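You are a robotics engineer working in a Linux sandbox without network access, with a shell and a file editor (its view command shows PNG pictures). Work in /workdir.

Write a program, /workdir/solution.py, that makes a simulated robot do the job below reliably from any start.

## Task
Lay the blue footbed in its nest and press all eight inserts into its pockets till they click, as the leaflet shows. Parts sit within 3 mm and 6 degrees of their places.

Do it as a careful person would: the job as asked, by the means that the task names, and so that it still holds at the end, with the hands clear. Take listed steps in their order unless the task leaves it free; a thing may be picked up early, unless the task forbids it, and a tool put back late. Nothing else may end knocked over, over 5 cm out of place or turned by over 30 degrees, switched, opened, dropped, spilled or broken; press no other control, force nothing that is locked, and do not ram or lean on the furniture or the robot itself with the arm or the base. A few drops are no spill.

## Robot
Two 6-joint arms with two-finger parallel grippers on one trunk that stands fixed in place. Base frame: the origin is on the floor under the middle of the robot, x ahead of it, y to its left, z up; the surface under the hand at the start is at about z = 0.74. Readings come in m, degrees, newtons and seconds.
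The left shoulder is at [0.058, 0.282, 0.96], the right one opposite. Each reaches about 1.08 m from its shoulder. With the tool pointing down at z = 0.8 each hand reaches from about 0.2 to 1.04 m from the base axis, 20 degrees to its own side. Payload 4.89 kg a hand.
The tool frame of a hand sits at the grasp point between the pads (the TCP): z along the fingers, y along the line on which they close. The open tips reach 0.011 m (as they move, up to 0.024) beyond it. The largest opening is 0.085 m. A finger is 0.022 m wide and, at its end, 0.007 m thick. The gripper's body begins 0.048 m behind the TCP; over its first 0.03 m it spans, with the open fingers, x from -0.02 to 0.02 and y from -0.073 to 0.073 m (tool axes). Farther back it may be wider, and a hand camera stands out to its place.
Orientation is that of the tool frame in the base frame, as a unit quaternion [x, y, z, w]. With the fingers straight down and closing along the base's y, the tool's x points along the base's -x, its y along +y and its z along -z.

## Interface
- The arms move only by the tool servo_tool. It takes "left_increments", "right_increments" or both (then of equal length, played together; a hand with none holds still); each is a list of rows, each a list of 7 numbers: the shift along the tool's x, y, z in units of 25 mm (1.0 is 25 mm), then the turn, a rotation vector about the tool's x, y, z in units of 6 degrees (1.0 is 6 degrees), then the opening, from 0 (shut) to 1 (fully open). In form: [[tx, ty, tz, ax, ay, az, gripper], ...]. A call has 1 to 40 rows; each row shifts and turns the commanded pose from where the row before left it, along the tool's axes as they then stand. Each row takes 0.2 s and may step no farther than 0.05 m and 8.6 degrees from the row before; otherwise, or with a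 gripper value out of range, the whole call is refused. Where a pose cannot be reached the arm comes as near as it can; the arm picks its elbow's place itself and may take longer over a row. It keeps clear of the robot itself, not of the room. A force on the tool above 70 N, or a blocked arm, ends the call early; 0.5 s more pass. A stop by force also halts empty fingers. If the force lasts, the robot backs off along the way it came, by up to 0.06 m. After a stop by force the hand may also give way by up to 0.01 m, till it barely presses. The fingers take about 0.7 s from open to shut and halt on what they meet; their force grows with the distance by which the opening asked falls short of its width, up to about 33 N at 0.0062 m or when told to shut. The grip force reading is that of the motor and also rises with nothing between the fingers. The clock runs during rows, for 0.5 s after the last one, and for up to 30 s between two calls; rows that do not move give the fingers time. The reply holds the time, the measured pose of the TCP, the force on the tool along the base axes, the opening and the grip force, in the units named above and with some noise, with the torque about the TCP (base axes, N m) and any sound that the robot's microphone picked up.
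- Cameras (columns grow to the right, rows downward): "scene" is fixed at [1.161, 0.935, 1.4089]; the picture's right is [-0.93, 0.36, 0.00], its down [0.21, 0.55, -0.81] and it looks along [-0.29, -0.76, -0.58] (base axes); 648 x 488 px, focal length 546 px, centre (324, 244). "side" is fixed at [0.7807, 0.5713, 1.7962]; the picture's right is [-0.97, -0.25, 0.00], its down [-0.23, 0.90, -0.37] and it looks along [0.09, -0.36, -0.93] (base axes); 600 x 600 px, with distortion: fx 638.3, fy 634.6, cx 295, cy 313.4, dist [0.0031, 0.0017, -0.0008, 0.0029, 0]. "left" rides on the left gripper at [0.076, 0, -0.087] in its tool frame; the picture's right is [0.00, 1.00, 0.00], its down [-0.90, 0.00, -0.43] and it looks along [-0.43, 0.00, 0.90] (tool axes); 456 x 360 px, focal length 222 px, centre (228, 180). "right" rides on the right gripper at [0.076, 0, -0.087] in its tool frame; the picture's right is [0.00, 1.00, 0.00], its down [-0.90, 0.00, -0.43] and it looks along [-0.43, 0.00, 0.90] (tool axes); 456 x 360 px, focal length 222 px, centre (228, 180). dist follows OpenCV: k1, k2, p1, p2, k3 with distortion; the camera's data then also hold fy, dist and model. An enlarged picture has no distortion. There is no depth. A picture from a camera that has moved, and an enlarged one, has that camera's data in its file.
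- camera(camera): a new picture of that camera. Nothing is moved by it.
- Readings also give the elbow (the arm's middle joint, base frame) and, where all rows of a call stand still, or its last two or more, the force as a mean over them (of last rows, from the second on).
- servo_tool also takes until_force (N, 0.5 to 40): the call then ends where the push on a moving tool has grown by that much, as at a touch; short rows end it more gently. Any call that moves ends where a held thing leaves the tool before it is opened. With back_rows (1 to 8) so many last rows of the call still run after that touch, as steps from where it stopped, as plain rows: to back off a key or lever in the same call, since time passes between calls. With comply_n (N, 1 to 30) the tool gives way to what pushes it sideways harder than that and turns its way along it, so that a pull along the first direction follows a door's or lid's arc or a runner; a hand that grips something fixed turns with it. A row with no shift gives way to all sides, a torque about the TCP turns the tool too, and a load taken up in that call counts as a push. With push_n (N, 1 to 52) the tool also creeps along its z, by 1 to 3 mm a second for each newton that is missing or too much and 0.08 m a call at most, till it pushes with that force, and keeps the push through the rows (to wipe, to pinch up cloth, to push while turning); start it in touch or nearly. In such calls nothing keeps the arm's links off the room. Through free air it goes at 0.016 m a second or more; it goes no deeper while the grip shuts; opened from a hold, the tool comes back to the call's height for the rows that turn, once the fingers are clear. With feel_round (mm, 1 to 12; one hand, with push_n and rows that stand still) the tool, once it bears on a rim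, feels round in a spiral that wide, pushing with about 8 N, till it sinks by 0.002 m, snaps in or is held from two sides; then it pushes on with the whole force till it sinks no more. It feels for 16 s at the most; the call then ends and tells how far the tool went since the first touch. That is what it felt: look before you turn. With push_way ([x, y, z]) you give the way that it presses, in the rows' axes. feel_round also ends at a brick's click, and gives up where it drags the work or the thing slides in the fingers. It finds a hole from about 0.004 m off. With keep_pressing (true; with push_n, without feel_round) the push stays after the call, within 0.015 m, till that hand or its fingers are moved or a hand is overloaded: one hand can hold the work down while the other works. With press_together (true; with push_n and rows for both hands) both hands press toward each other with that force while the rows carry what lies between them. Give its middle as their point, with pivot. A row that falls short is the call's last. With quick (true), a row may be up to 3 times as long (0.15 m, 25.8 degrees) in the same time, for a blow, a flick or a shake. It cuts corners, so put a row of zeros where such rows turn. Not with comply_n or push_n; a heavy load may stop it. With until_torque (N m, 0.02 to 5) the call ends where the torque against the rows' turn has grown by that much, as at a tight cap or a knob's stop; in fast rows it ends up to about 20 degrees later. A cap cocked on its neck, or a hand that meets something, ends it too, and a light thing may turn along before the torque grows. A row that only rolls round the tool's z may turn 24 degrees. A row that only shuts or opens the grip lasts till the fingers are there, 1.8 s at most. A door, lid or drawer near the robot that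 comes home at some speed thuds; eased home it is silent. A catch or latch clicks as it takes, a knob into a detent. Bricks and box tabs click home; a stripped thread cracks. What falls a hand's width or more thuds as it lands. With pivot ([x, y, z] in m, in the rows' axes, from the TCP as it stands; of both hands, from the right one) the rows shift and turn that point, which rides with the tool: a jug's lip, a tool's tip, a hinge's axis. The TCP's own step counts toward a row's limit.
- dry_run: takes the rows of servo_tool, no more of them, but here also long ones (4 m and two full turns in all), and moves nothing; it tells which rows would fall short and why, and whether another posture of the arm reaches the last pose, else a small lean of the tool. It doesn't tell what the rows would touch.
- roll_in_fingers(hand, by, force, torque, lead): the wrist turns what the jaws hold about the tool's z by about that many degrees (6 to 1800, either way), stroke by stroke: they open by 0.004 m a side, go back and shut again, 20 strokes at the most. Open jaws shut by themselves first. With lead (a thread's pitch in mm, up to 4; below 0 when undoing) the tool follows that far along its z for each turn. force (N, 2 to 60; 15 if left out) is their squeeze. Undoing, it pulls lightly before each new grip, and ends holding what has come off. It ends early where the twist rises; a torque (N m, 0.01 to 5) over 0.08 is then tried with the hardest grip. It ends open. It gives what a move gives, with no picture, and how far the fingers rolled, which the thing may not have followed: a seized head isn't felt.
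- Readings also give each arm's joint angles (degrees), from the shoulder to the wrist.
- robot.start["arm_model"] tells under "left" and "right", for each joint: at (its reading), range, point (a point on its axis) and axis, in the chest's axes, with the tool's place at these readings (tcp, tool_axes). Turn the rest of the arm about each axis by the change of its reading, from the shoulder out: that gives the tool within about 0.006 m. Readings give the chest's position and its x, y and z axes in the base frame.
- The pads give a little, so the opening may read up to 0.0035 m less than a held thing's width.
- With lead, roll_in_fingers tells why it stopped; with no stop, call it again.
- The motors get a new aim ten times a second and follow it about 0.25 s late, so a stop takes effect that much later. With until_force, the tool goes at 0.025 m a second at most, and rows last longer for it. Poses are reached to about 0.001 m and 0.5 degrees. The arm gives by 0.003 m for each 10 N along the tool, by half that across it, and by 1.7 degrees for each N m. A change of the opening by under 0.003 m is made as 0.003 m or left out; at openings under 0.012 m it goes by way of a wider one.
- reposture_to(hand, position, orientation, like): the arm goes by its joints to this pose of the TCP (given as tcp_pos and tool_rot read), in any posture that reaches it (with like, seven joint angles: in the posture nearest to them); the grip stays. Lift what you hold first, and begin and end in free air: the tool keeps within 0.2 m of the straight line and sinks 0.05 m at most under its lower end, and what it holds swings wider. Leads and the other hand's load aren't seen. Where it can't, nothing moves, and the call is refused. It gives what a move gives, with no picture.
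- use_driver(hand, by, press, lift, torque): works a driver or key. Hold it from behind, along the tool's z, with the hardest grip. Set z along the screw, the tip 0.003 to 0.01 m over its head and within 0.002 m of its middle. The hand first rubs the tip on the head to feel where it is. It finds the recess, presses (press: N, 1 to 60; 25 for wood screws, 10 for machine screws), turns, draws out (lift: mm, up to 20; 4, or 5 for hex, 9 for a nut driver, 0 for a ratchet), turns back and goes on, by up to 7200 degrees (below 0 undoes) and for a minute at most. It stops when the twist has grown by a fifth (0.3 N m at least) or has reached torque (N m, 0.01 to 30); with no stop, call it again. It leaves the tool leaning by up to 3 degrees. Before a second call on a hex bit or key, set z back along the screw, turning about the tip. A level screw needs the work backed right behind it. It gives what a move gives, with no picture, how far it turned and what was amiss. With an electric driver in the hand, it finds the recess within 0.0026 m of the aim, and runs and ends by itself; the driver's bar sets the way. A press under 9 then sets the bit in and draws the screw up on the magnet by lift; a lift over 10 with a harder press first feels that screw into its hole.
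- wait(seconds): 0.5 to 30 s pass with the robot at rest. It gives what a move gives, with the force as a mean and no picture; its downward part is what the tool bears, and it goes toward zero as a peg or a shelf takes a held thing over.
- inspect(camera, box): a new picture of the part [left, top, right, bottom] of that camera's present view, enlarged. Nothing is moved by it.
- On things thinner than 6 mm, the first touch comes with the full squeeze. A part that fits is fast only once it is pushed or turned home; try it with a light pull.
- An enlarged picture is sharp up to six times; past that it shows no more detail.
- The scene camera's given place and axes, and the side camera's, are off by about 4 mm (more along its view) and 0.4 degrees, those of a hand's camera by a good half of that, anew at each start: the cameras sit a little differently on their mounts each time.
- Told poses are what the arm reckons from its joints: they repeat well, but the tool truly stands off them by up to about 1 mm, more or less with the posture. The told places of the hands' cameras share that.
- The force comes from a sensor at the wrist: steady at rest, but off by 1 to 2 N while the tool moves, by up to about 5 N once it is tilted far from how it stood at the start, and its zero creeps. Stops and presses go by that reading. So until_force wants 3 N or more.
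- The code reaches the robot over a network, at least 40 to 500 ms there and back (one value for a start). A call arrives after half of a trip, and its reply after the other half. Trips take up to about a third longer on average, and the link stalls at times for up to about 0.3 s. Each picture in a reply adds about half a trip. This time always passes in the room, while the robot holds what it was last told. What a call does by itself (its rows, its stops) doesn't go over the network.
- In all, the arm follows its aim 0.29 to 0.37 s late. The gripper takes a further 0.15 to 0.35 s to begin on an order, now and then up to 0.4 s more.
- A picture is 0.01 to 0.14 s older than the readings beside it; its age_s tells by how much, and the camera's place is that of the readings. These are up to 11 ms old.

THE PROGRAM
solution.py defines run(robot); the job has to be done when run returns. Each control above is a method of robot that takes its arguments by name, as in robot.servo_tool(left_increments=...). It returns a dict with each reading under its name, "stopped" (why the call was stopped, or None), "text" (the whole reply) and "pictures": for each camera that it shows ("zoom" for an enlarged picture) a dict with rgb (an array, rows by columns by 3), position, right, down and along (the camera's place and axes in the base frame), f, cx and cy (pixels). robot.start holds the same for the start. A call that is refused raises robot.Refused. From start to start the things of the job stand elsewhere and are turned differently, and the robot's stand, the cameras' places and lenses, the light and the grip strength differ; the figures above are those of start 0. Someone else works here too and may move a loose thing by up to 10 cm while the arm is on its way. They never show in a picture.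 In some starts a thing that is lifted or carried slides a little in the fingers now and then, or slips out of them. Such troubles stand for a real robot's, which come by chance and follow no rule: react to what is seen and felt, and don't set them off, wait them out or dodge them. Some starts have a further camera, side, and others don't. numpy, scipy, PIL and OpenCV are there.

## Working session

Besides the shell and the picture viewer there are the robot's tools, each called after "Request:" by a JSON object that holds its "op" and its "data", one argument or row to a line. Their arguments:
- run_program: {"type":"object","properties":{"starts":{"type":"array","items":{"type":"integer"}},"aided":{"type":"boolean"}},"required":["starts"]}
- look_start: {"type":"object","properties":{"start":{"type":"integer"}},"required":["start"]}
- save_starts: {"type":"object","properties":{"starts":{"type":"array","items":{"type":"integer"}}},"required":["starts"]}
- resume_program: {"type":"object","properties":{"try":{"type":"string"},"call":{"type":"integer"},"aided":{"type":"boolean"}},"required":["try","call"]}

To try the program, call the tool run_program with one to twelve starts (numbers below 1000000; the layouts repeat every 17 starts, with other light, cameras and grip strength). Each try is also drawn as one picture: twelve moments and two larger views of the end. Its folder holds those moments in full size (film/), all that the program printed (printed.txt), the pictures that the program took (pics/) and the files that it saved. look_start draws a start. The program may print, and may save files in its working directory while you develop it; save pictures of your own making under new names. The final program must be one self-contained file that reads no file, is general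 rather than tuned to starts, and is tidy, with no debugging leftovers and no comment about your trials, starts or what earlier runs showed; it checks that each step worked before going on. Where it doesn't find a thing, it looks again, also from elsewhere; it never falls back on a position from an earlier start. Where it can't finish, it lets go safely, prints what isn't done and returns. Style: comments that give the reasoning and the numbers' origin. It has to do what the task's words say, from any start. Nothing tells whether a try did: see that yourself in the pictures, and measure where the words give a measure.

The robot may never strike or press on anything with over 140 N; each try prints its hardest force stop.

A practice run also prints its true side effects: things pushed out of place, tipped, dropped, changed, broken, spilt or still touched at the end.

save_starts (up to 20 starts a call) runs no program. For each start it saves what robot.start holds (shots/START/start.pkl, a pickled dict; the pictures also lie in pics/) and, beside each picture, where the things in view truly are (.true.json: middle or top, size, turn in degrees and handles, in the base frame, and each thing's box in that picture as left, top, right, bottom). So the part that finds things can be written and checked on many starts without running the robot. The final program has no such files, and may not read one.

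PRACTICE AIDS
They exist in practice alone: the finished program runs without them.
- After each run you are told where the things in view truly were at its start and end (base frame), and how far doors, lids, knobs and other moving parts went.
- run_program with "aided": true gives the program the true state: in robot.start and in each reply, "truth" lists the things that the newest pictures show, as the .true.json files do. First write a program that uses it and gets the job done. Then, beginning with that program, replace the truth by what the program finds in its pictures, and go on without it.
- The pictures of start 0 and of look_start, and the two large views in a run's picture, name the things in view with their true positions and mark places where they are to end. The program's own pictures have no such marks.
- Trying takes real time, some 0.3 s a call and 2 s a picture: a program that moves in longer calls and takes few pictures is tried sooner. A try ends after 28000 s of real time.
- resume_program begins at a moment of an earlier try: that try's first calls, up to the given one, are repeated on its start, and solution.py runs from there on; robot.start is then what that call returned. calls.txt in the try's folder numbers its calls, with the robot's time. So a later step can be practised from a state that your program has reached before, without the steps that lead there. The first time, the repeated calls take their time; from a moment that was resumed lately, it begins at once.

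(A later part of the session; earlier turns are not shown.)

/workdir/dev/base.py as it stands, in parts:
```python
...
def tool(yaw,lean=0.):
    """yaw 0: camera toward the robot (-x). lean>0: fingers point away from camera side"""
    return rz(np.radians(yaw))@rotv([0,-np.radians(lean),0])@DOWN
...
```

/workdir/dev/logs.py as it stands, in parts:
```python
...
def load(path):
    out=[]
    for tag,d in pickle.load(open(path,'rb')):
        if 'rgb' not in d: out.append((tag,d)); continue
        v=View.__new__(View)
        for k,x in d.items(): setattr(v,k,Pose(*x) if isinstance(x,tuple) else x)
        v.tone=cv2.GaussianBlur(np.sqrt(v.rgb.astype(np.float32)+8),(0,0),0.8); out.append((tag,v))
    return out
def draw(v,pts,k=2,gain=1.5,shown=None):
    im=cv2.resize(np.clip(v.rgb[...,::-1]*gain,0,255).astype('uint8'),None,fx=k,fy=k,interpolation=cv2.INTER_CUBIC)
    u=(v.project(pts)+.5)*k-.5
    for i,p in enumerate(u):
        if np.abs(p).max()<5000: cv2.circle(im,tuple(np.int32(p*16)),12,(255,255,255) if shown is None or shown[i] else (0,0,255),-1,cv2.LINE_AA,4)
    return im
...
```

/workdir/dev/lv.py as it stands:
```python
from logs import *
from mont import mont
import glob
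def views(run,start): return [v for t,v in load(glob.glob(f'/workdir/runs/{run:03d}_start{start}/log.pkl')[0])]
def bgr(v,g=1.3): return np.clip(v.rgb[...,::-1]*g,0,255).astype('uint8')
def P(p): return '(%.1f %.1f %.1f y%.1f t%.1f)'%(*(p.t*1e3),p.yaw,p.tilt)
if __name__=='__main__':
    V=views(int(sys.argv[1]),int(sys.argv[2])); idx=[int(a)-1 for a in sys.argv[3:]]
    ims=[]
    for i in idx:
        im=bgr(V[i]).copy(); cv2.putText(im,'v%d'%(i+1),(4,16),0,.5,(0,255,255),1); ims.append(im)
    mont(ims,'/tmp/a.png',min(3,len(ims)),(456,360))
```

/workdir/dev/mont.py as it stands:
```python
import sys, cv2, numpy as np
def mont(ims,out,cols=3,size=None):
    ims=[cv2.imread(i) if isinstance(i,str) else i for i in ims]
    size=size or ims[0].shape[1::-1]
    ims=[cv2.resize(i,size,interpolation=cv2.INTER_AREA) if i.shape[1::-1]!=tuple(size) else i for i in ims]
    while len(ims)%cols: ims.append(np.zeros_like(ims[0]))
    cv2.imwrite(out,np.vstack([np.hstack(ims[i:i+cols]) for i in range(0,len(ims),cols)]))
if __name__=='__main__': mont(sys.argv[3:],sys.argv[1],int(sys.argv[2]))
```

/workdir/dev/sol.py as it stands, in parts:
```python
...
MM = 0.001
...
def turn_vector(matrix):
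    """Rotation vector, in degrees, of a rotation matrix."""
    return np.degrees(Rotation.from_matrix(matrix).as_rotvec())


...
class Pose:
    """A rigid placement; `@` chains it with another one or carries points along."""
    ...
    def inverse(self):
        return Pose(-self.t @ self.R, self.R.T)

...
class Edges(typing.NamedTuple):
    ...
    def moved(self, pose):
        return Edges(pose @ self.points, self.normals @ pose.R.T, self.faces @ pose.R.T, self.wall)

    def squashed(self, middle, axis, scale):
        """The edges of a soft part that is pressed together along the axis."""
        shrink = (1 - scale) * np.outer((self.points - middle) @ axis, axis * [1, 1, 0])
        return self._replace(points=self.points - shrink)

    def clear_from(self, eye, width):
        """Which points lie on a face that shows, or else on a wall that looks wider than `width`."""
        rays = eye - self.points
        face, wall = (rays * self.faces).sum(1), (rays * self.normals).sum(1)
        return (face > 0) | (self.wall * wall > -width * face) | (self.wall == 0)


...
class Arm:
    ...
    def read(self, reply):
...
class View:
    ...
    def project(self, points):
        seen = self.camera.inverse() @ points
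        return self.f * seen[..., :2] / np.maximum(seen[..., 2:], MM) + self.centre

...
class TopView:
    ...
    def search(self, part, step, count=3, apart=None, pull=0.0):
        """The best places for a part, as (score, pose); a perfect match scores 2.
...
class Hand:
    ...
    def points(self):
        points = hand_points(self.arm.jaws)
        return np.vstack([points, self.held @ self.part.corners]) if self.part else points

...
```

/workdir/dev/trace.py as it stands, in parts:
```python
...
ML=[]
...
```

View /tmp/a.png

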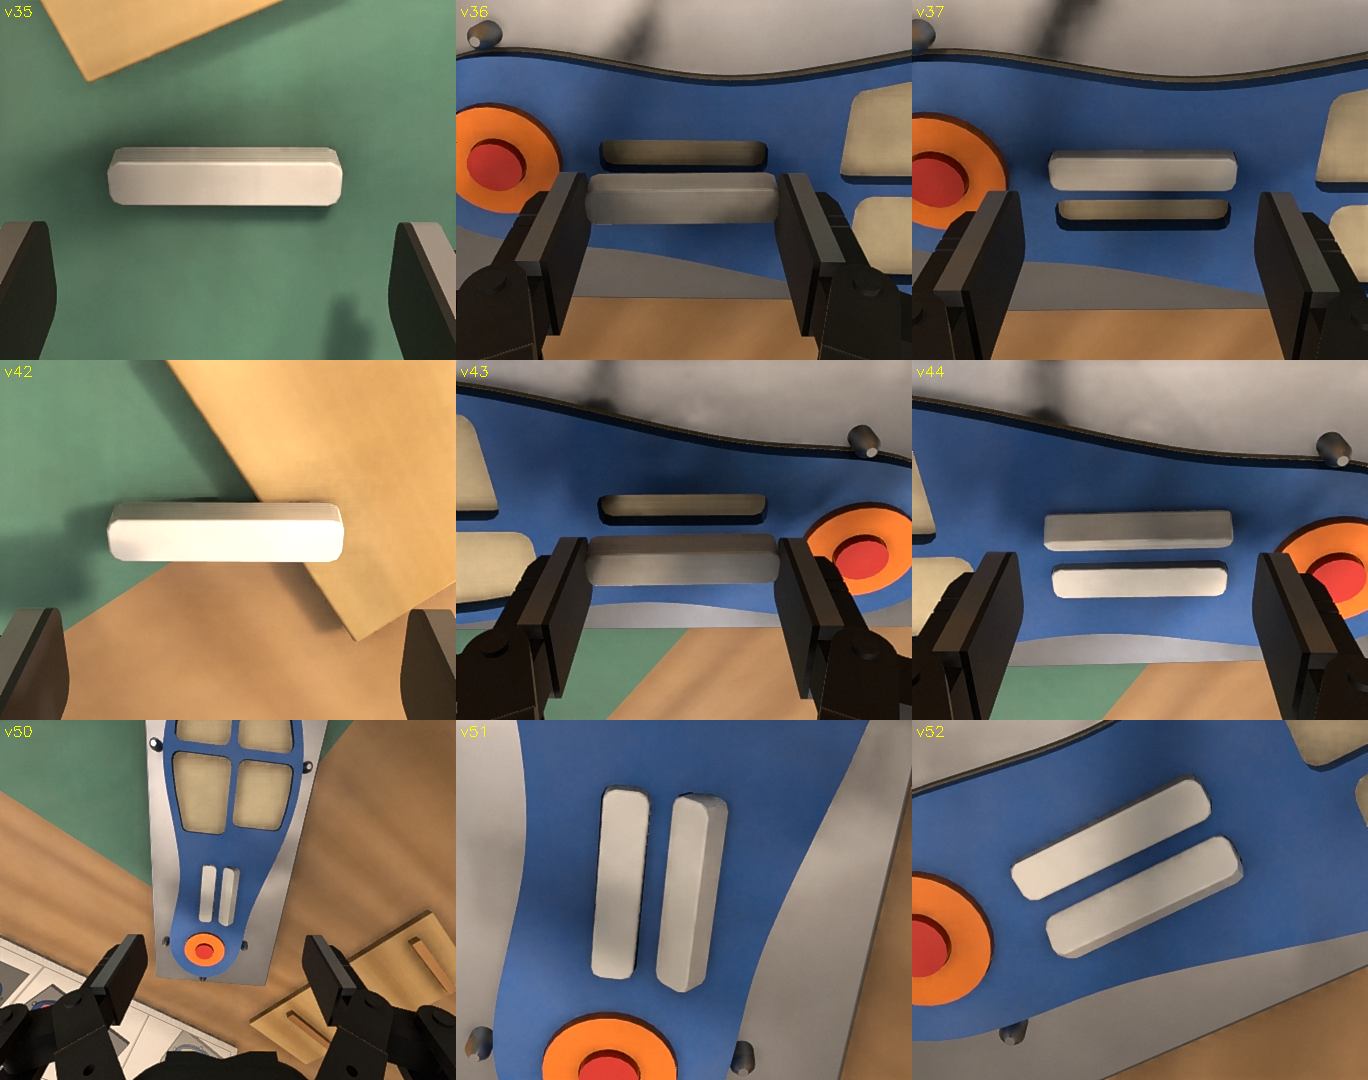

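```bash
cd /workdir/dev && cat > t14.py <<'EOF'
from lv import *
import sol
run,st=int(sys.argv[1]),int(sys.argv[2])
d=glob.glob(f'/workdir/runs/{run:03d}_start{st}')[0]
V=views(run,st); ML=pickle.load(open(d+'/ml.pkl','rb')); ims=[]
for m in ML:
    if m['v'] not in map(int,sys.argv[3:]): continue
    v=V[m['v']-1]; part=getattr(sol,m['part'])
    for k in('before','after'):
        held=Pose(*m[k]); tp=held.inverse(); sc=min(1,(v.opening+.5*MM)/m['grip'][1])
        e=part.all_edges.squashed(tp.t,tp.R[:,1],sc).moved(v.tool@held)
        pts=e.points[e.clear_from(v.camera.t,0)]
        im=draw(v,pts,4,1.8); c=((v.project(pts).mean(0))*4).astype(int)
        ims.append(im[c[1]-170:c[1]+170,c[0]-450:c[0]+450]); print(m['v'],k,held.t*1e3,turn_vector(held.R@np.diag([-1,1,-1.])),sc)
cv2.imwrite('/tmp/a.png',np.vstack([np.hstack(ims[i:i+2]) for i in range(0,len(ims),2)]))
EOF
python3 t14.py 26 223 36 43; head -16 ../runs/026_start223/trace.txt | cut -c1-150
```

```text
36 before [ 0.38  0.   15.95] [-0.15  0.1  90.12] 0.989247311827957
36 after [-0.96 -0.08 17.11] [ 3.92  3.69 89.6 ] 0.989247311827957
43 before [ 1.33  0.   15.61] [ 6.43  6.3  89.72] 0.989247311827957
43 after [-0.45 -0.01 17.66] [ 4.4   4.1  88.88] 0.989247311827957
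[1 v1] == find the nest t 0.0
[9 v5]  leaflet 0.91
[9 v5]  room {'leaflet': ['(1036.1 46.3 741.3 y-134.3 t62.1)'], 'cloth': ['(628.2 -221.5 800.0 y0.0 t0.0)'], 'board': ['(727.8 -39.1 748.0 y44.8 t0.0)
[11 v6]   markfit d(-2.54 1.79 0.37 | 0.0 0.0 2.0) 0.96
[11 v6]  mark (889.7 219.0 752.4 y166.0 t0.0)
[14 v6]   feel 3.0 True d(0.43 -0.28 10.80 | 0.0 0.0 0.1) F[-0.1, 0.3, 0.4] op 0.0 gf 15.7
[20 v9]  calibrated (891.1 220.0 751.8 y166.0 t0.0) d(0.77 -0.12 1.17 | -0.2 0.0 0.1)
[20 v9]   markfit d(0.00 -0.00 -0.00 | 0.0 0.0 -0.0) 0.97
[20 v9]   markfit d(0.00 0.01 0.00 | 0.0 -0.0 0.0) 0.96
[20 v9]   markfit d(-0.01 -0.00 -0.00 | 0.0 0.0 -0.0) 0.97
[20 v9]  leaflet 0.86
[20 v9]  room {'leaflet': ['(1038.2 46.9 741.0 y-134.5 t62.1)'], 'cloth': ['(625.7 -232.7 799.2 y0.0 t0.0)'], 'board': ['(729.4 -38.0 747.2 y44.8 t0.0
[20 v9] == lay the footbed in its nest t 50.9
[24 v11]  exact blue (1106.6 359.9 764.1 y-53.7 t0.2) FOOTBED  0.87
[24 v11]  levelled d(0.10 0.03 0.07 | -0.2 -0.1 -0.1) 0.87
[24 v11]  in nest False d(-1.87 -1.54 -4.14 | 0.0 -0.0 0.3) 0.40
```

View /tmp/a.png

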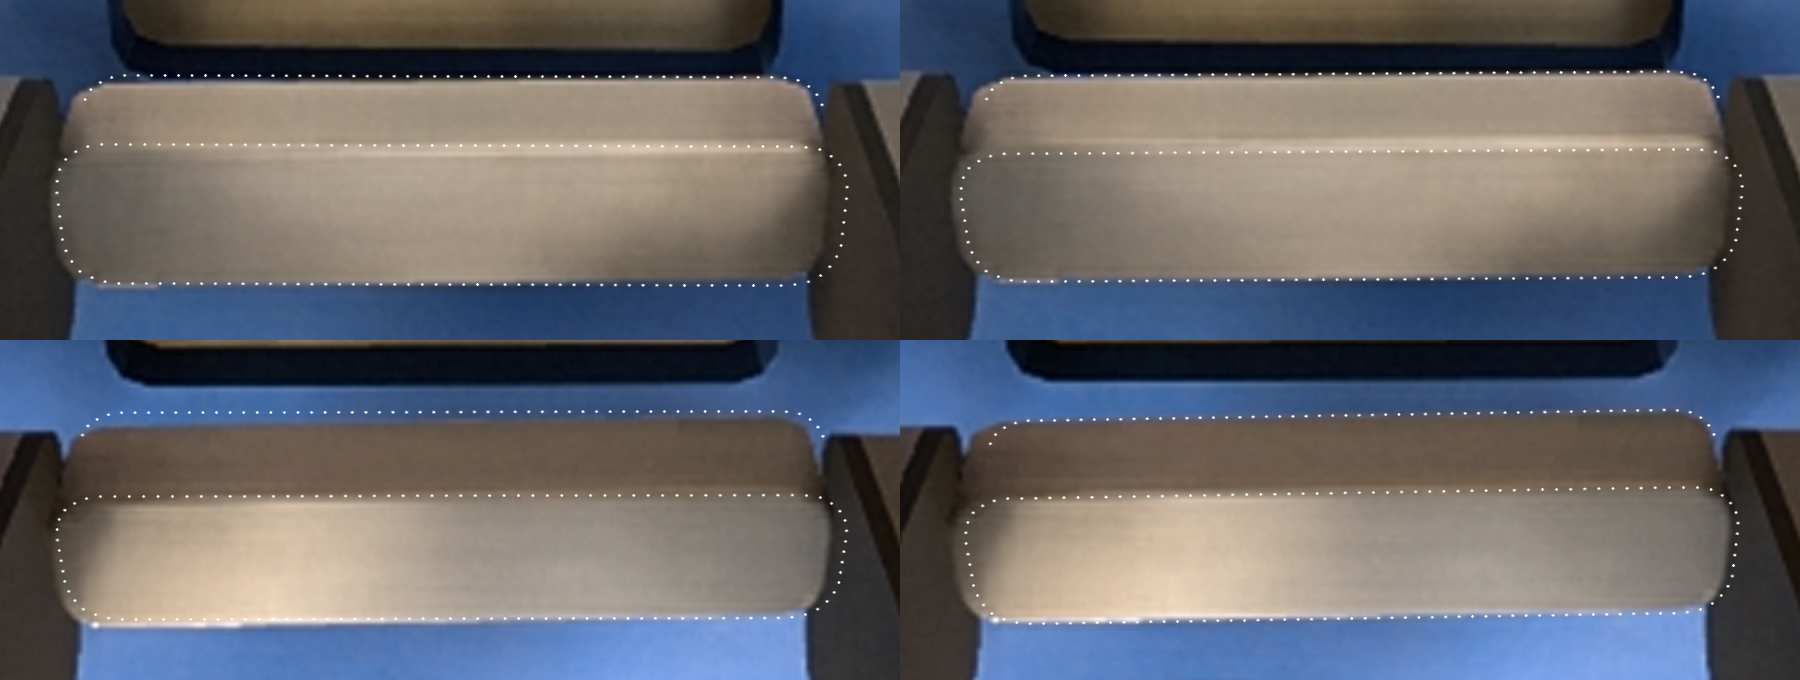

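```bash
cd /workdir/dev && cat > t15.py <<'EOF'
import glob,re,pickle,numpy as np
np.set_printoptions(suppress=True,precision=1,linewidth=200)
n=0
for d in sorted(glob.glob('/workdir/runs/02[056]_*')):
    T=open(d+'/trace.txt').read().replace('\n ',' ').split('\n'); ML={m['v']:m for m in pickle.load(open(d+'/ml.pkl','rb'))}
    for i,l in enumerate(T):
        m=re.match(r'\[\d+ v(\d+)\]  in hand d\((.*?)\) \[(.*?)\]',l)
        if not m: continue
        v=int(m[1]); x=np.array(m[2].replace('|','').split(),float); sh=np.array(m[3].split(),float); k=len(sh)//5*2; n+=1
        if sh[k:].max()>sh[:k].max()+.095 and ML[v]['part']!='FOOTBED':
            nxt=[re.sub(r'^\[.*?\] +','',t)[:44] for t in T[i:i+9] if 'lowered' in t or 'pocket' in t]
            print(d[-12:],v,ML[v]['part'][:6],'w%.0f'%(ML[v]['grip'][1]*1e3),x,'%.2f %.2f'%(sh[:k].max(),sh[k:].max()),[t[8:18] if 'low' in t else t[7:] for t in nxt])
print(n)
EOF
python3 t15.py
```

```text
020_start102 24 RING_P w41 [ 0.   0.6 -0.  -0.1  0.1 -0. ] 0.74 0.88 ['short 0.21', 'True d(-0.26 -0.03 1.35 | 0.2 0.3 -90']
020_start102 30 PLUG_P w18 [ 0.2  0.6 -0.1  0.3 -2.9 -0. ] 0.55 0.88 ['short 0.25', 'True d(0.08 0.50 1.14 | -0.2 0.2 -90.']
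020_start102 42 RIB_PA w12 [-0.1  0.5  0.  -0.  -0.4 -0.4] 0.48 0.73 ['short -0.3', 'True d(-0.04 -0.69 1.95 | -0.6 -0.1 0']
020_start102 49 RIB_PA w12 [-0.1  0.5  0.  -0.  -0.1 -0.1] 0.45 0.76 ['short 0.44', 'True d(0.10 -0.93 3.21 | -1.0 -0.3 0.']
020_start103 30 PLUG_P w18 [-0.3  0.2 -0.  -0.   0.1 -0. ] 0.62 0.79 ['short 4.50', 'True d(-0.32 0.08 1.23 | 0.9 0.2 -119']
020_start103 36 RIB_PA w12 [-0.2  0.3 -0.  -0.  -0.8  0.5] 0.40 0.82 ['short 1.43', 'True d(1.21 -0.74 3.88 | -3.7 -4.2 0.']
020_start103 58 YELLOW w46 [-0.1  0.1  0.   0.   0.2  0.1] 0.74 0.85 ['short 0.10', 'True d(-0.41 -0.26 2.24 | -0.3 -0.3 0']
020_start103 64 GREEN_ w54 [-0.4  0.1  0.   0.   0.7  0. ] 0.63 0.78 ['short 0.06', 'True d(-0.46 -0.01 1.43 | 0.1 -0.4 0.']
020_start103 70 PINK_P w45 [-0.3  0.1 -0.   0.   1.  -0.9] 0.70 0.80 ['short -0.1', 'True d(-0.21 -0.22 1.56 | -0.1 -0.3 -']
020_start104 24 RING_P w41 [-0.8  0.2  0.2  0.   0.7 -0. ] 0.70 0.83 ['short 0.02', 'True d(-0.23 -0.07 1.38 | -0.5 0.1 14']
020_start104 30 PLUG_P w18 [-1.   0.1  0.3  0.   0.6 -0. ] 0.65 0.86 ['short 3.54', 'True d(0.04 -0.13 1.27 | 0.1 0.1 -149']
020_start104 36 RIB_PA w12 [-0.2 -0.  -0.   0.  -0.9  0.5] 0.44 0.85 ['short 2.02', 'True d(-0.15 0.13 1.27 | 0.1 -0.5 -0.']
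020_start104 52 YELLOW w46 [ 0.   0.1  0.   0.   0.2 -0.1] 0.73 0.96 ['short 0.30', 'True d(-0.01 0.73 2.37 | 0.2 0.2 -0.2']
020_start104 60 GREEN_ w54 [-0.2  0.   0.2  0.3 -0.4  0.3] 0.62 0.75 ['short 3.38', 'short 2.68']
020_start104 61 GREEN_ w54 [-0.1 -0.   0.1  0.1 -0.1 -0. ] 0.63 0.76 ['short 2.68', 'True d(0.40 0.95 1.95 | 0.1 -0.1 0.0)']
020_start104 67 PINK_P w45 [ 0.2  0.2  0.   0.   0.4 -0.2] 0.80 0.92 ['short 1.10', 'True d(-0.26 -0.15 1.57 | -0.4 0.8 0.']
020_start104 73 PURPLE w45 [-0.4  0.2  0.  -0.  -0.  -0.2] 0.82 0.92 ['short 1.12', 'True d(-0.18 0.38 1.88 | -0.4 -0.0 0.']
020_start105 29 RING_P w41 [-0.   0.1  0.1 -0.   0.8  0. ] 0.70 0.90 ['short 0.29', 'True d(-0.03 -0.08 1.17 | -0.2 -0.2 -']
020_start105 35 PLUG_P w18 [ 0.1  0.1  0.  -0.   0.3 -0. ] 0.66 0.91 ['short 0.58', 'True d(-0.09 -0.17 1.13 | -0.0 -0.9 -']
020_start105 41 RIB_PA w12 [-0.  -0.1  0.   0.   0.3 -0.7] 0.54 0.78 ['short 0.81', 'True d(-0.02 -0.01 1.14 | -0.4 -0.3 -']
020_start105 60 GREEN_ w54 [ 0.1 -0.1  0.1  0.   0.1 -0.5] 0.72 0.82 ['short -0.3', 'True d(0.23 -0.12 1.02 | -0.5 0.1 -0.']
020_start106 24 RING_P w41 [ 0.3  0.2 -0.  -0.  -0.2  0. ] 0.60 0.82 ['short 0.74', 'True d(0.07 -0.04 3.83 | -7.8 2.0 149']
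020_start106 30 PLUG_P w18 [-0.1  0.1  0.  -0.   0.8  0. ] 0.49 0.78 ['short 0.12', 'True d(0.07 -0.08 1.24 | -0.3 -0.2 13']
020_start106 57 YELLOW w46 [-0.1  0.2 -0.   0.   0.2 -0.1] 0.67 0.82 ['short 0.02', 'True d(-0.75 0.74 2.83 | -0.6 -0.5 -0']
020_start106 63 GREEN_ w54 [ 0.1  0.1  0.  -0.  -0.5  0.2] 0.65 0.89 ['short 2.44', 'True d(-0.27 0.54 2.06 | -0.3 -0.9 0.']
020_start106 69 PINK_P w45 [-0.1  0.2  0.  -0.  -0.1 -0.3] 0.67 0.83 ['short -0.0', 'True d(-0.70 0.30 3.04 | 0.3 0.3 0.3)']
020_start106 75 PURPLE w45 [-0.4  0.1  0.  -0.   0.2 -0.8] 0.68 0.81 ['short 0.86', 'True d(-0.75 1.08 3.39 | -0.1 0.5 -0.']
020_start107 24 RING_P w41 [-0.   0.2 -0.  -0.  -0.1  0. ] 0.78 0.91 ['short -0.3', 'True d(0.26 0.04 1.42 | -0.1 -0.4 59.']
020_start107 30 PLUG_P w18 [-0.   0.2  0.  -0.   0.3 -0. ] 0.49 0.89 ['short 4.88', 'True d(0.52 -0.06 1.32 | -0.0 -0.2 45']
020_start107 43 RIB_PA w12 [ 0.   0.2 -0.  -0.  -0.9 -0.3] 0.48 0.90 ['short 0.74', 'True d(0.08 -0.06 1.46 | -0.1 0.1 -17']
020_start107 49 YELLOW w46 [-0.3  0.1 -0.   0.  -0.3 -0.2] 0.70 0.81 ['short 0.10', 'True d(-0.40 -0.57 2.15 | 0.1 -0.4 -0']
020_start107 59 GREEN_ w54 [-0.4  0.1  0.1  0.  -0.3  0.1] 0.71 0.88 ['short -0.3', 'True d(-0.08 -0.34 1.63 | 1.1 0.2 0.1']
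020_start107 71 PURPLE w36 [-1.9  0.3 -0.3  0.1  0.3 -0.2] 0.71 0.86 ['short -0.1', 'True d(0.55 -0.50 3.39 | -0.9 -1.2 -0']
020_start108 24 RING_P w41 [ 0.1 -0.1 -0.   0.  -0.1  0. ] 0.60 0.86 ['short 0.13', 'True d(-0.17 0.10 1.56 | -0.0 -0.2 10']
020_start108 30 PLUG_P w18 [-0.2 -0.   0.  -0.   0.3 -0. ] 0.51 0.91 ['short 0.30', 'True d(-0.16 -0.02 1.19 | -0.1 0.1 10']
020_start108 49 YELLOW w40 [-0.2 -0.1  0.  -0.  -0.4 -0.4] 0.62 0.76 ['short -0.1', 'True d(-0.18 0.63 2.39 | 0.2 -0.2 0.2']
020_start108 55 GREEN_ w41 [-0.2 -0.1  0.2  0.2 -0.5  0.4] 0.60 0.86 ['short 0.50', 'True d(0.05 -0.85 1.62 | 0.2 -0.4 0.3']
020_start108 61 PINK_P w45 [-0.1  0.1 -0.1 -0.  -0.9  0.9] 0.73 0.89 ['short -0.0', 'True d(-0.06 0.13 1.52 | -0.8 -0.7 0.']
020_start109 28 RING_P w41 [ 0.1 -0.2 -0.   0.   0.4 -0. ] 0.64 0.87 ['short 0.36', 'True d(0.41 -0.14 1.10 | 0.0 0.2 59.9']
020_start109 34 PLUG_P w18 [-0.8 -0.2  0.   0.   0.2  0. ] 0.54 0.68 ['short 4.69', 'True d(0.24 0.02 1.16 | 0.2 -0.8 45.2']
020_start109 62 RIB_PA w12 [-0.3 -0.   0.   0.   0.2 -0.4] 0.45 0.80 ['short 2.35', 'True d(-0.11 -0.20 1.17 | 0.3 -0.1 -1']
020_start109 78 YELLOW w46 [-0.2  0.   0.1 -0.   0.   0.1] 0.65 0.77 ['short 1.84', 'True d(-0.05 -0.14 1.22 | 0.3 -0.3 0.']
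020_start109 95 GREEN_ w54 [ 0.  -0.1  0.  -0.  -0.1  0.3] 0.73 0.86 ['short 1.69', 'True d(0.03 -0.26 1.10 | 0.6 0.3 0.1)']
020_start109 118 PURPLE w45 [-0.4 -0.  -0.  -0.   1.4  0.5] 0.79 0.89 ['short 0.91', 'True d(-0.30 -0.62 1.51 | 0.6 -0.4 0.']
020_start110 24 RING_P w41 [ 0.1  0.3  0.   0.   0.3 -0. ] 0.67 0.85 ['short 0.19', 'True d(-0.33 -0.33 2.44 | 0.3 0.5 89.']
020_start110 30 PLUG_P w18 [-0.2  0.2  0.   0.   0.2 -0. ] 0.58 0.83 ['short -0.1', 'True d(-0.36 0.18 2.10 | 1.1 0.0 90.1']
020_start110 65 RIB_PA w12 [-0.2  0.1 -0.  -0.  -0.6  0.4] 0.42 0.91 ['short 0.57', 'True d(0.73 -1.63 4.00 | 1.3 -1.8 -17']
020_start110 71 YELLOW w46 [-0.2 -0.  -0.  -0.   0.5 -0.1] 0.64 0.76 ['short 0.18', 'True d(-0.51 -0.35 2.55 | 0.0 -0.6 -0']
020_start110 91 PINK_P w45 [ 0.1 -0.   0.   0.  -0.1 -0.3] 0.74 0.86 ['short 0.41', 'True d(0.29 0.19 1.87 | -0.3 0.8 -1.2']
020_start111 24 RING_P w41 [ 0.3  0.1  0.  -0.   0.2  0. ] 0.76 0.90 ['short 0.74', 'True d(-0.04 -0.14 1.10 | -0.1 0.2 10']
020_start111 30 PLUG_P w18 [-0.3  0.1  0.   0.   0.4  0. ] 0.62 0.91 ['short -0.0', 'True d(0.11 -0.00 1.13 | 0.0 -0.6 104']
020_start111 50 RIB_PA w12 [ 0.3  0.   0.  -0.  -0.3  0.3] 0.40 0.72 ['short 0.71', 'True d(0.17 -0.09 1.06 | 0.3 -0.4 -17']
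020_start111 63 YELLOW w40 [-0.2  0.1  0.   0.   0.  -0. ] 0.62 0.80 ['short 0.14', 'True d(-0.18 0.08 1.45 | 0.1 0.1 0.4)']
020_start111 80 GREEN_ w54 [-0.3  0.   0.1  0.  -0.3  0.2] 0.68 0.80 ['short 1.36', 'True d(0.21 -0.33 1.22 | 0.3 -0.2 -0.']
020_start111 86 PINK_P w45 [ 0.1  0.2  0.  -0.1 -0.4  0.4] 0.76 0.90 ['short 0.71', 'True d(0.05 0.23 1.16 | -0.6 -0.3 0.5']
020_start112 24 RING_P w41 [ 0.3  0.  -0.1 -0.  -0.   0. ] 0.59 0.81 ['short 0.28', 'True d(-0.29 -0.29 1.42 | -0.4 0.2 15']
020_start112 30 PLUG_P w18 [0.2 0.  0.  0.  0.5 0. ] 0.57 0.87 ['short 0.26', 'True d(0.05 -0.23 1.15 | -1.3 -0.3 15']
020_start112 64 YELLOW w46 [-0.4  0.1  0.  -0.   0.5  0.2] 0.70 0.85 ['short 2.26', 'True d(-0.26 0.29 1.55 | -0.7 -0.6 0.']
020_start112 70 GREEN_ w54 [0.  0.  0.  0.  0.  0.1] 0.76 0.91 ['short -0.4', 'True d(-0.43 0.24 1.68 | 0.3 -0.2 -0.']
020_start112 76 PINK_P w45 [ 0.2  0.2  0.  -0.   0.1  0.5] 0.73 0.87 ['short 0.44', 'True d(0.30 0.17 1.31 | -0.2 -0.1 -0.']
020_start118 25 RING_P w41 [ 0.3  0.  -0.  -0.   0.3  0. ] 0.54 0.82 ['short -0.0', 'True d(-0.68 -0.89 2.49 | -0.0 -0.0 7']
020_start118 31 PLUG_P w18 [-0.2  0.   0.   0.   0.3 -0. ] 0.47 0.80 ['short 0.19', 'True d(0.30 -0.44 2.34 | -0.6 0.2 74.']
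020_start118 41 RIB_PA w56 [-0.3 -0.   0.   0.  -0.4 -0.3] 0.80 0.92 ['short -0.4', 'True d(0.23 0.08 1.56 | 1.4 1.4 179.8']
020_start118 54 YELLOW w46 [ 0.3  0.   0.   0.  -0.6 -0.1] 0.58 0.82 ['short 0.34', 'True d(-0.49 -0.48 2.65 | 0.2 -0.5 -0']
020_start118 60 GREEN_ w54 [ 0.2 -0.1  0.1  0.  -0.6 -0.1] 0.64 0.82 ['short 0.31', 'True d(-0.59 -0.39 2.33 | 0.8 0.1 0.3']
020_start118 66 PINK_P w45 [ 3.3  0.1  0.6  0.7 -5.8  1.4] 0.34 0.84 ['short 0.51', 'True d(-1.52 0.02 4.60 | -0.4 0.6 -0.']
020_start118 72 PURPLE w36 [ 0.5 -0.1  0.1  0.1 -0.4 -0.3] 0.56 0.89 ['short 0.69', 'True d(-0.04 0.18 1.79 | 1.9 1.7 1.1)']
025_start200 37 RIB_PA w56 [-1.   0.1  1.6 -0.2 -1.7  0.6] 0.81 0.93 ['short 0.99', 'True d(-0.32 0.11 1.01 | -0.8 -0.2 17']
025_start200 56 GREEN_ w54 [-1.2  0.2  1.9 -0.3 -2.  -0.3] 0.77 0.97 ['short 0.27', 'True d(0.31 -0.28 1.31 | 0.8 0.0 0.2)']
025_start201 38 RIB_PA w56 [-2.2 -0.1  3.2  0.2  0.1 -0.2] 0.81 0.94 ['short 0.70', 'True d(-0.08 -0.45 3.39 | 7.5 -4.4 -0']
025_start201 45 RIB_PA w56 [-2.  -0.1  3.1  0.2 -2.4 -0.8] 0.71 0.90 ['short 0.00', 'True d(-0.53 -0.43 2.72 | 6.2 -3.6 -0']
025_start202 30 PLUG_P w18 [ 0.   0.2 -0.4 -0.1  2.6 -0. ] 0.74 0.85 ['short 0.69', 'True d(-0.28 -0.08 1.27 | -0.7 0.3 14']
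025_start202 43 RIB_PA w56 [-2.1  0.1  3.   0.  -0.8 -0.1] 0.77 0.89 ['short 0.14', 'True d(1.29 -1.02 2.38 | -1.2 0.7 -17']
025_start203 48 RIB_PA w56 [-2.2  0.   2.9 -0.1 -1.6  0.1] 0.79 0.96 ['short -0.4', 'True d(-0.45 -0.55 2.27 | 10.3 9.8 -1']
025_start204 159 YELLOW w40 [-0.9 -0.1  1.1  0.2 -1.4  0. ] 0.81 0.93 ['short 0.41', 'True d(-0.30 0.48 2.75 | 0.5 -0.2 0.0']
025_start204 177 PURPLE w45 [-1.1 -0.3  1.8 -0.1 -2.3 -0.2] 0.82 0.92 ['short 0.08', 'True d(-0.68 0.20 2.66 | -0.4 0.1 -0.']
025_start205 43 RIB_PA w56 [-1.1 -0.1  1.3  0.1  3.8 -0.1] 0.71 0.83 ['short 0.27', 'True d(-0.11 -0.17 1.32 | 0.3 -0.1 0.']
025_start206 38 RIB_PA w56 [-1.5 -0.1  1.3  0.2  4.2  0.3] 0.66 0.87 ['short 1.46', 'True d(-0.17 -0.36 1.32 | 0.6 -0.5 17']
025_start206 45 RIB_PA w56 [-2.  -0.   1.9  0.2 -1.4  0.4] 0.76 0.89 ['short 1.42', 'True d(0.25 -0.36 4.29 | 8.7 -2.3 -0.']
025_start207 36 RIB_PA w12 [-1.4  0.3  2.7  0.2 -1.3  0.1] 0.75 0.90 ['short 0.37', 'True d(-0.23 -0.15 1.24 | -0.1 -0.3 -']
025_start207 49 YELLOW w40 [-1.2  0.2  2.2  0.1 -1.4  0.8] 0.80 0.92 ['short 0.19', 'True d(0.03 -0.48 2.38 | -0.5 -0.3 -0']
025_start207 67 PURPLE w45 [ 0.   0.2  0.1  0.  -0.2 -0.5] 0.86 0.96 ['short -0.2', 'True d(0.03 0.05 1.48 | 0.1 0.0 -0.4)']
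025_start208 42 PLUG_P w18 [-0.2 -0.8  0.1  1.   0.6 -0.2] 0.71 0.85 ['short 0.77', 'True d(0.02 0.20 1.25 | 0.3 0.2 120.0']
025_start208 49 RIB_PA w12 [ 0.1 -0.7  0.   0.1  1.3  1.9] 0.64 0.76 ['short 2.03', 'True d(-0.86 -1.44 4.14 | -5.7 -7.2 -']
025_start208 56 RIB_PA w56 [-1.8 -0.4  2.1  0.6  0.9  0.4] 0.67 0.84 ['short 0.94', 'True d(-0.34 0.12 1.07 | -1.2 1.1 180']
025_start208 62 YELLOW w46 [-1.6 -0.3  2.6  0.  -2.6  0.5] 0.71 0.90 ['short -0.2', 'True d(0.07 0.16 1.44 | -0.5 -0.3 0.3']
025_start208 74 GREEN_ w41 [-0.9 -0.9  1.5  0.2 -1.   0.3] 0.76 0.90 ['short 1.11', 'True d(-0.10 -0.05 1.57 | 0.5 -0.0 -0']
025_start210 43 RIB_PA w56 [-2.1 -0.1  4.4  0.2  4.5  0.3] 0.76 0.88 ['short 1.68', 'True d(0.11 -0.23 1.28 | 1.1 -0.4 -17']
025_start210 50 RIB_PA w56 [-1.4  0.   1.4  0.1  3.4 -0. ] 0.72 0.91 ['short 0.84', 'True d(0.06 0.14 1.41 | 0.7 0.0 -179.']
025_start210 56 YELLOW w40 [-1.5  0.   2.4  0.2 -1.6  0.1] 0.70 0.82 ['short 0.56', 'True d(-0.10 0.82 2.52 | 0.4 0.1 0.3)']
025_start210 78 GREEN_ w54 [-1.1  0.   2.  -0.4 -0.5 -0.2] 0.79 0.90 ['short 0.46', 'True d(-1.28 -0.57 3.86 | -1.0 6.2 0.']
025_start211 64 GREEN_ w54 [ 0.1 -0.2 -0.  -0.   1.3 -0.1] 0.81 0.91 ['short -0.3', 'True d(-0.20 -0.19 2.02 | 0.8 0.2 0.3']
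026_start212 85 PINK_P w45 [-1.3  0.1  2.   0.1 -2.2 -0.5] 0.75 0.89 ['short 0.63', 'True d(0.88 0.30 3.24 | 1.7 -6.1 -0.1']
026_start213 46 RIB_PA w56 [-1.6  0.1  1.6 -0.   1.7 -0.1] 0.78 0.90 ['short 0.26', 'True d(0.23 -0.06 1.11 | 0.8 -0.5 -17']
026_start213 59 YELLOW w40 [-2.1  0.2  2.   0.4 -3.  -0.3] 0.74 0.88 ['short 0.38', 'True d(-0.35 0.62 2.45 | 0.6 -0.0 0.2']
026_start213 71 PINK_P w45 [ 0.2  0.3  0.  -0.1 -0.4  0.3] 0.84 0.94 ['short 0.08', 'True d(-0.16 0.20 1.29 | -0.5 -0.4 0.']
026_start213 77 PURPLE w45 [-0.3  0.3  1.  -0.3  3.3 -0.2] 0.73 0.94 ['short 0.93', 'True d(-0.30 -0.25 1.49 | -0.3 -0.6 -']
026_start214 46 PLUG_P w18 [-0.9 -0.2  1.3 -0.1 -2.4 -0. ] 0.68 0.90 ['short 4.12', 'True d(0.96 -0.36 6.48 | -0.6 -0.3 15']
026_start214 63 RIB_PA w56 [-1.6 -0.1  1.8 -0.2  1.9 -0. ] 0.77 0.92 ['short 1.66', 'True d(-0.21 0.20 1.67 | -1.3 -0.3 0.']
026_start214 76 YELLOW w40 [-1.1 -0.1  2.1 -0.  -2.1 -0.2] 0.75 0.94 ['short 0.14', 'True d(-0.16 -0.67 2.52 | -0.3 0.2 0.']
026_start214 94 PURPLE w45 [-0.1 -0.   0.9 -0.3  4.2 -0.1] 0.58 0.92 ['short 1.08', 'True d(-1.29 1.09 3.43 | -0.4 0.4 0.3']
026_start215 43 RIB_PA w56 [-1.9  0.   2.6  0.3  3.9 -0.6] 0.69 0.90 ['short 0.65', 'True d(-0.27 -0.33 1.09 | 0.9 -0.3 0.']
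026_start215 60 RIB_PA w56 [-1.1 -0.1  1.2  0.3  4.   0.1] 0.66 0.82 ['short 0.43', 'True d(-0.37 -0.20 1.13 | 0.5 0.0 0.2']
026_start216 69 PINK_P w45 [-0.8  0.1  2.2 -0.3 -1.8 -0. ] 0.81 0.92 ['short 0.01', 'True d(-0.36 0.15 2.50 | 0.5 0.4 0.4)']
026_start217 36 RIB_PA w56 [-1.9 -0.1  2.6  0.1 -2.6  0.1] 0.75 0.94 ['short 0.32', 'True d(-1.09 -0.22 3.00 | 8.0 6.0 -17']
026_start217 43 RIB_PA w56 [-1.8 -0.   2.2  0.1 -2.6  0.3] 0.74 0.87 ['short -0.1', 'True d(-0.06 0.04 1.18 | 0.4 0.9 179.']
026_start217 55 GREEN_ w54 [-0.6 -0.1  1.2  0.  -1.8  0.1] 0.82 0.94 ['short 0.66', 'True d(0.19 -0.09 1.43 | 0.8 0.0 -0.1']
026_start217 61 PINK_P w45 [-0.8  0.1  2.2  0.4 -2.1  0.4] 0.82 0.94 ['short 0.76', 'True d(-0.22 0.35 1.39 | -0.0 -0.7 -0']
026_start218 30 PLUG_P w18 [ 0.4 -0.3 -0.7 -0.   4.2  0. ] 0.63 0.84 ['short 0.07', 'True d(-0.23 -0.08 1.28 | -0.3 -0.0 -']
026_start218 43 RIB_PA w56 [-2.1 -0.1  3.2  0.1 -2.2 -0.4] 0.67 0.86 ['short 0.55', 'True d(-0.27 -1.81 1.40 | 4.1 -3.2 -0']
026_start219 31 PLUG_P w18 [ 0.1 -0.3 -0.6 -0.2  3.1 -0. ] 0.65 0.83 ['short 1.01', 'True d(-0.14 0.14 1.30 | -0.2 0.1 150']
026_start219 50 YELLOW w46 [-0.9 -0.1  2.  -0.1 -2.4 -0.1] 0.79 0.91 ['short 0.36', 'True d(-0.81 0.61 2.75 | -0.2 -0.4 0.']
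026_start219 56 GREEN_ w54 [-1.  -0.1  2.5 -0.4 -1.7  0.2] 0.79 0.92 ['short 0.18', 'True d(-0.78 0.26 2.35 | 0.3 -0.6 0.4']
026_start220 75 GREEN_ w54 [-1.3 -0.1  1.7 -0.2 -1.8 -0.1] 0.83 0.95 ['short 0.45', 'True d(-0.19 -0.47 1.56 | 0.6 -0.0 -0']
026_start221 40 RIB_PA w56 [-1.4 -0.4  1.4  0.4  2.3  0.1] 0.79 0.92 ['short 1.16', 'True d(0.18 0.06 1.18 | -0.2 -1.1 -0.']
026_start221 47 RIB_PA w56 [-2.  -0.1  1.6  0.1  2.6  0.3] 0.75 0.90 ['short 0.82', 'True d(-0.47 -0.03 1.21 | -0.0 -0.2 -']
026_start221 53 YELLOW w46 [ 0.5 -0.1 -1.2  0.1  2.2  0.3] 0.77 0.88 ['short 1.47', 'short 0.38']
026_start221 66 PINK_P w45 [-0.7 -0.4  1.3  0.1 -1.2 -0.4] 0.78 0.93 ['short 0.34', 'True d(-0.51 -0.08 1.47 | -0.2 -0.3 -']
026_start221 72 PURPLE w45 [-1.3 -0.6  2.   0.1 -1.7  0.3] 0.77 0.92 ['short 0.01', 'True d(-0.67 0.12 2.38 | -0.7 0.3 -1.']
026_start222 67 PURPLE w45 [-0.   0.   0.  -0.  -0.2 -0.3] 0.86 0.96 ['short -0.2', 'True d(-0.19 0.30 1.31 | -0.1 0.1 -0.']
026_start223 36 RIB_PA w56 [-1.3 -0.1  1.2  0.3  4.9 -0.5] 0.63 0.88 ['short 1.36', 'True d(-0.02 -0.16 1.33 | 1.2 -0.1 17']
026_start223 43 RIB_PA w56 [-1.8 -0.   2.   0.  -2.7 -0.9] 0.67 0.84 ['short 0.80', 'False d(0.99 2.72 0.10 | 8.1 -1.9 0.1', 'ACK it lies beside its pocket']
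395
```

```bash
cd /workdir/dev && ls ../runs/*/ml.pkl | cut -d/ -f3 | cut -d_ -f1 | uniq -c | tr '\n' ' '; cat > t16.py <<'EOF'
import glob,re,pickle,numpy as np
np.set_printoptions(suppress=True,precision=1,linewidth=200)
n=0; U=[]
for d in sorted(glob.glob('/workdir/runs/0[12]*')):
    try: T=open(d+'/trace.txt').read().replace('\n ',' ').split('\n')
    except: continue
    name=''
    for i,l in enumerate(T):
        if '==' in l: name=l.split('the ')[1][:9] if 'the ' in l else ''
        m=re.match(r'\[\d+ v(\d+)\]  in hand d\((.*?)\) (.*)',l)
        if not m: continue
        v=int(m[1]); x=np.array(m[2].replace('|','').split(),float); n+=1
        u=x[0]+.72*x[2]; U.append(u)
        if abs(u)>1.3 or abs(x[4])>5.5:
            nxt=[re.sub(r'^\[.*?\] +','',t)[:44] for t in T[i:i+9] if 'lowered' in t or 'pocket' in t]
            prev='after-lower' if 'lowered' in T[i-1] else ''
            print(d[-12:],v,name,x,'u %.1f'%u,prev,re.search(r'op [\d.]+ gf [\d.]+',l)[0],[t[8:18] if 'low' in t else t[7:] for t in nxt])
print(n,np.percentile(U,[1,5,25,50,75,95,99]))
EOF
python3 t16.py
```

```text
      2 015       2 017       2 019      12 020       8 021       3 022       6 023       6 024      12 025      12 026 /012_start12 64 first arc [-1.1  0.9 -0.3  1.2 11.7  0.5] u -1.4  op 54.9 gf 14.8 ['False d(2.33 0.76 12.05 | -5.1 2.2 -0', 'ACK <run_path>.Setback: it lies besid']
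/012_start16 19 footbed i [-1.5 -0.1  0.3 -1.2  1.6  0.3] u -1.3  op 65.2 gf 4.4 []
s/013_start7 103 footbed i [-1.4 -0.  -0.   0.   0.8 -0.2] u -1.4  op 74.9 gf 44.9 ['short 1.80']
/014_start14 62 pink toe  [ 4.2  0.2 -0.8 -0.3 -4.8  1.5] u 3.6  op 44.2 gf 12.1 ['short 2.03', 'short 0.44']
/014_start15 43 first arc [ 3.   0.1  0.   0.  -0.4  0.3] u 3.0  op 11.6 gf 10.6 ['short 3.50', 'short 3.70']
/014_start15 54 first arc [ 2.1 -0.   0.1 -0.  -0.   0.2] u 2.2  op 11.9 gf 10.7 ['short 2.93', 'short 2.49']
/015_start16 54 yellow ba [-0.2 -0.1  1.9  0.   6.7  0.3] u 1.1  op 45.2 gf 9.7 []
/015_start16 83 pink toe  [ 2.2 -0.  -1.   0.5 -1.6  1.5] u 1.5  op 44.0 gf 9.0 ['short 0.20', 'True d(0.14 -0.29 1.11 | -0.3 -0.1 0.']
/019_start16 118 purple to [-6.2  0.3 -1.8 -0.5  0.4  0.5] u -7.5  op 35.2 gf 10.3 ['short 1.45', 'short 0.15']
020_start102 61 green bal [ 1.7 -0.1  0.2  0.1 -0.8 -0.6] u 1.9  op 52.9 gf 14.0 ['short 4.98', 'short 5.13']
020_start103 43 second ar [  4.8  -0.1   0.3  -0.  -11.7   0. ] u 5.1  op 54.5 gf 14.6 ['short 1.95']
020_start107 65 pink toe  [-2.7 -0.2  0.   0.   1.3 -0. ] u -2.7  op 44.0 gf 10.1 ['short 1.65', 'True d(-0.08 0.01 1.57 | -0.9 -0.6 1.']
020_start107 71 purple to [-1.9  0.3 -0.3  0.1  0.3 -0.2] u -2.1  op 35.5 gf 10.6 ['short -0.1', 'True d(0.55 -0.50 3.39 | -0.9 -1.2 -0']
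020_start110 16 footbed i [-2.5  0.2  0.1 -0.   2.6  0.5] u -2.4  op 62.1 gf 6.1 ['short 3.21']
020_start118 66 pink toe  [ 3.3  0.1  0.6  0.7 -5.8  1.4] u 3.7  op 43.6 gf 13.3 ['short 0.51', 'True d(-1.52 0.02 4.60 | -0.4 0.6 -0.']
022_start109 29 heel plug [-1.4 -0.1 -0.   0.   0.3  0. ] u -1.4  op 17.7 gf 10.8 ['short 0.57', 'True d(-0.01 -0.09 1.09 | -0.2 0.1 45']
022_start110 24 footbed i [-0.5 -0.   2.4 -0.4  5.9 -0.1] u 1.2  op 62.1 gf 7.2 ['short 1.31']
022_start110 73 pink toe  [-2.6 -0.1  0.2  0.1  1.7 -0.2] u -2.4  op 43.5 gf 14.9 ['short 0.65', 'True d(0.26 0.63 1.87 | -1.0 0.3 0.1)']
022_start110 79 purple to [-0.5  0.   2.7 -0.5  5.8 -0.2] u 1.5  op 43.5 gf 15.2 ['short 0.55', 'True d(-1.67 -0.53 3.06 | -0.1 -0.0 1']
024_start126 90 first arc [ 9.7  0.1 -0.7  0.  34.7 -0.4] u 9.2  op 54.5 gf 13.6 ['short -0.5', 'True d(-0.35 -1.47 -0.15 | 3.4 5.2 17']
025_start204 16 footbed i [-6.1  0.   4.4 -0.1  5.5 -0.4] u -2.9  op 61.5 gf 5.9 ['short 1.01']
025_start208 29 footbed i [-3.1 -0.8  1.4 -0.4  1.7  1.8] u -2.0  op 61.5 gf 5.8 ['short 1.19']
026_start219 62 pink toe  [-1.4 -0.1 -0.   0.  -0.4 -0.6] u -1.4  op 43.7 gf 18.8 ['short 0.36', 'True d(-0.72 0.62 3.17 | 0.6 0.1 0.4)']
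882 [-1.4 -0.7 -0.3 -0.1  0.1  0.5  1.3]
```

```bash
cd /workdir && awk '/== lay the footbed/{n++} n==2' runs/026_start221/trace.txt | cut -c1-190; grep -h "lowered short" -B4 runs/026_start220/trace.txt | head -8 | cut -c1-200
```

```text
[36 v12] == lay the footbed in its nest t 108.7
[40 v14]  exact blue (739.5 302.9 748.6 y-65.0 t0.4) FOOTBED  0.84
[40 v14]  levelled d(-0.01 -0.01 0.03 | -0.0 0.4 0.1) 0.84
[40 v14]  in nest False d(0.88 1.17 12.01 | 0.0 -0.0 0.9) 0.06
[44 v15]   feel 4 False d(0.16 0.09 0.19 | -0.2 -0.2 -0.0) F[0.3, -0.2, -0.3] op 85.1 gf 0.1
[45 v15]   jaws 59.6 F[-1.0, -0.7, 5.0] op 61.4 gf 6.7 d(0.06 -0.01 3.19 | -0.3 0.0 -0.1)
[46 v15]  took d(-0.50 0.44 0.04 | 0.1 0.0 0.2) 0.93 F[-0.2, 0.1, -0.6] op 61.4 gf 7.6
[48 v16]  in hand d(-0.12 -0.61 0.02 | -0.0 0.4 -0.5) [0.81 0.82 0.88 0.88 0.85 0.85 0.73 0.73 0.58 0.61 0.85 0.85 0.85 0.91
 0.91 0.9  0.88 0.88 0.88 0.8  0.8  0.82 0.74 0.73 0.74] F[0.3, -0.4, -0.4] op 61.4 gf 7.7
[48 v16]   markfit d(0.89 -1.15 0.00 | -0.0 -0.0 0.1) 0.98
[50 v17]  in hand d(-0.05 -0.26 0.03 | -0.0 -0.2 -0.0) [0.84 0.84 0.89 0.89 0.86 0.86 0.75 0.75 0.62 0.63 0.85 0.85 0.84 0.89
 0.89 0.89 0.87 0.87 0.87 0.81 0.8  0.81 0.74 0.73 0.67] F[0.4, 0.0, -0.8] op 61.4 gf 7.4
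[52 v17]   feel 3.0 True d(0.15 0.44 5.38 | 0.2 -0.1 0.1) F[0.2, -0.2, 0.0] op 61.4 gf 7.5
[52 v17]   lowered short 5.49 pre [-0.35  0.04  0.28] goal (911.8 233.9 759.7 y99.8 t0.0)
[54 v18]  in hand d(-0.00 -0.13 0.11 | -0.0 1.8 0.1) [0.84 0.84 0.86 0.86 0.8  0.8  0.71 0.7  0.67 0.67 0.84 0.85 0.85 0.9
 0.9  0.9  0.88 0.88 0.88 0.81 0.81 0.83 0.75 0.75 0.73] F[0.0, -0.1, -1.4] op 61.4 gf 7.6
[54 v18]   markfit d(0.54 -1.21 0.00 | -0.0 -0.0 0.2) 0.98
[56 v19]  in hand d(0.05 -0.02 0.17 | -0.0 0.2 -0.1) [0.84 0.84 0.87 0.87 0.81 0.81 0.71 0.71 0.58 0.62 0.84 0.84 0.85 0.9
 0.9  0.9  0.88 0.88 0.88 0.82 0.8  0.82 0.75 0.75 0.75] F[-0.5, 0.2, -0.1] op 61.4 gf 7.5
[58 v19]   feel 3.0 True d(0.23 0.31 5.66 | -0.1 0.2 0.0) F[-0.4, 0.6, 0.3] op 61.4 gf 7.6
[58 v19]   lowered short 5.61 pre [ 0.13 -0.09  0.46] goal (911.5 233.9 759.7 y99.8 t0.0)
[60 v20]  in hand d(0.39 -0.03 0.07 | 0.0 2.2 0.1) [0.83 0.83 0.83 0.83 0.77 0.77 0.68 0.68 0.66 0.66 0.85 0.85 0.86 0.91
 0.91 0.91 0.89 0.89 0.88 0.83 0.82 0.83 0.75 0.75 0.74] F[1.0, 0.4, -0.8] op 61.4 gf 7.7
[60 v20]   markfit d(0.95 -1.03 0.00 | -0.0 -0.0 0.2) 0.99
[62 v21]  in hand d(-0.47 0.02 0.22 | -0.0 -0.7 0.0) [0.82 0.82 0.83 0.83 0.77 0.77 0.68 0.68 0.54 0.59 0.85 0.85 0.85 0.89
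 0.89 0.89 0.87 0.87 0.87 0.81 0.8  0.81 0.74 0.74 0.75] F[-0.4, 0.0, -1.0] op 61.4 gf 7.4
[64 v21]   feel 3.0 True d(-0.03 0.35 5.39 | 0.2 -0.1 -0.2) F[-0.1, 0.7, -1.4] op 61.4 gf 7.4
[64 v21]   lowered short 5.47 pre [-0.33  0.05 -0.51] goal (911.9 234.0 759.7 y99.8 t0.0)
[65 v21]   jaws 84.6 F[0.1, 0.6, -0.7] op 84.7 gf 0.0 d(0.07 0.45 0.27 | 0.2 -0.1 -0.2)
[28 v12]   feel 4 False d(0.10 -0.50 -0.30 | 0.0 -0.1 0.0) F[0.9, 1.0, 1.0] op 30.7 gf 0.0
[29 v12]   jaws 0.0 F[1.9, 1.0, 3.8] op 14.0 gf 24.1 d(0.50 0.40 2.00 | 0.2 -0.4 -0.0)
[30 v12]  took d(-0.37 0.29 -0.01 | -0.0 0.0 -0.0) 0.76 F[0.6, 0.9, 0.9] op 10.0 gf 24.9
[33 v12]   feel 3.0 True d(-0.51 0.67 8.59 | -0.1 0.0 -0.1) F[0.1, 0.3, 0.5] op 10.0 gf 24.9
[33 v12]   lowered short 8.37 pre [0.19 0.77 0.29] goal (860.0 460.0 747.7 y27.3 t0.0)
--
[49 v17]   markfit d(-0.68 0.24 0.01 | -0.0 0.0 -0.1) 0.98
[51 v18]  in hand d(0.01 -0.06 0.01 | -0.1 0.0 -0.1) [0.87 0.87 0.92 0.92 0.87 0.87 0.75 0.75 0.6  0.62 0.87 0.87 0.87 0.92
```

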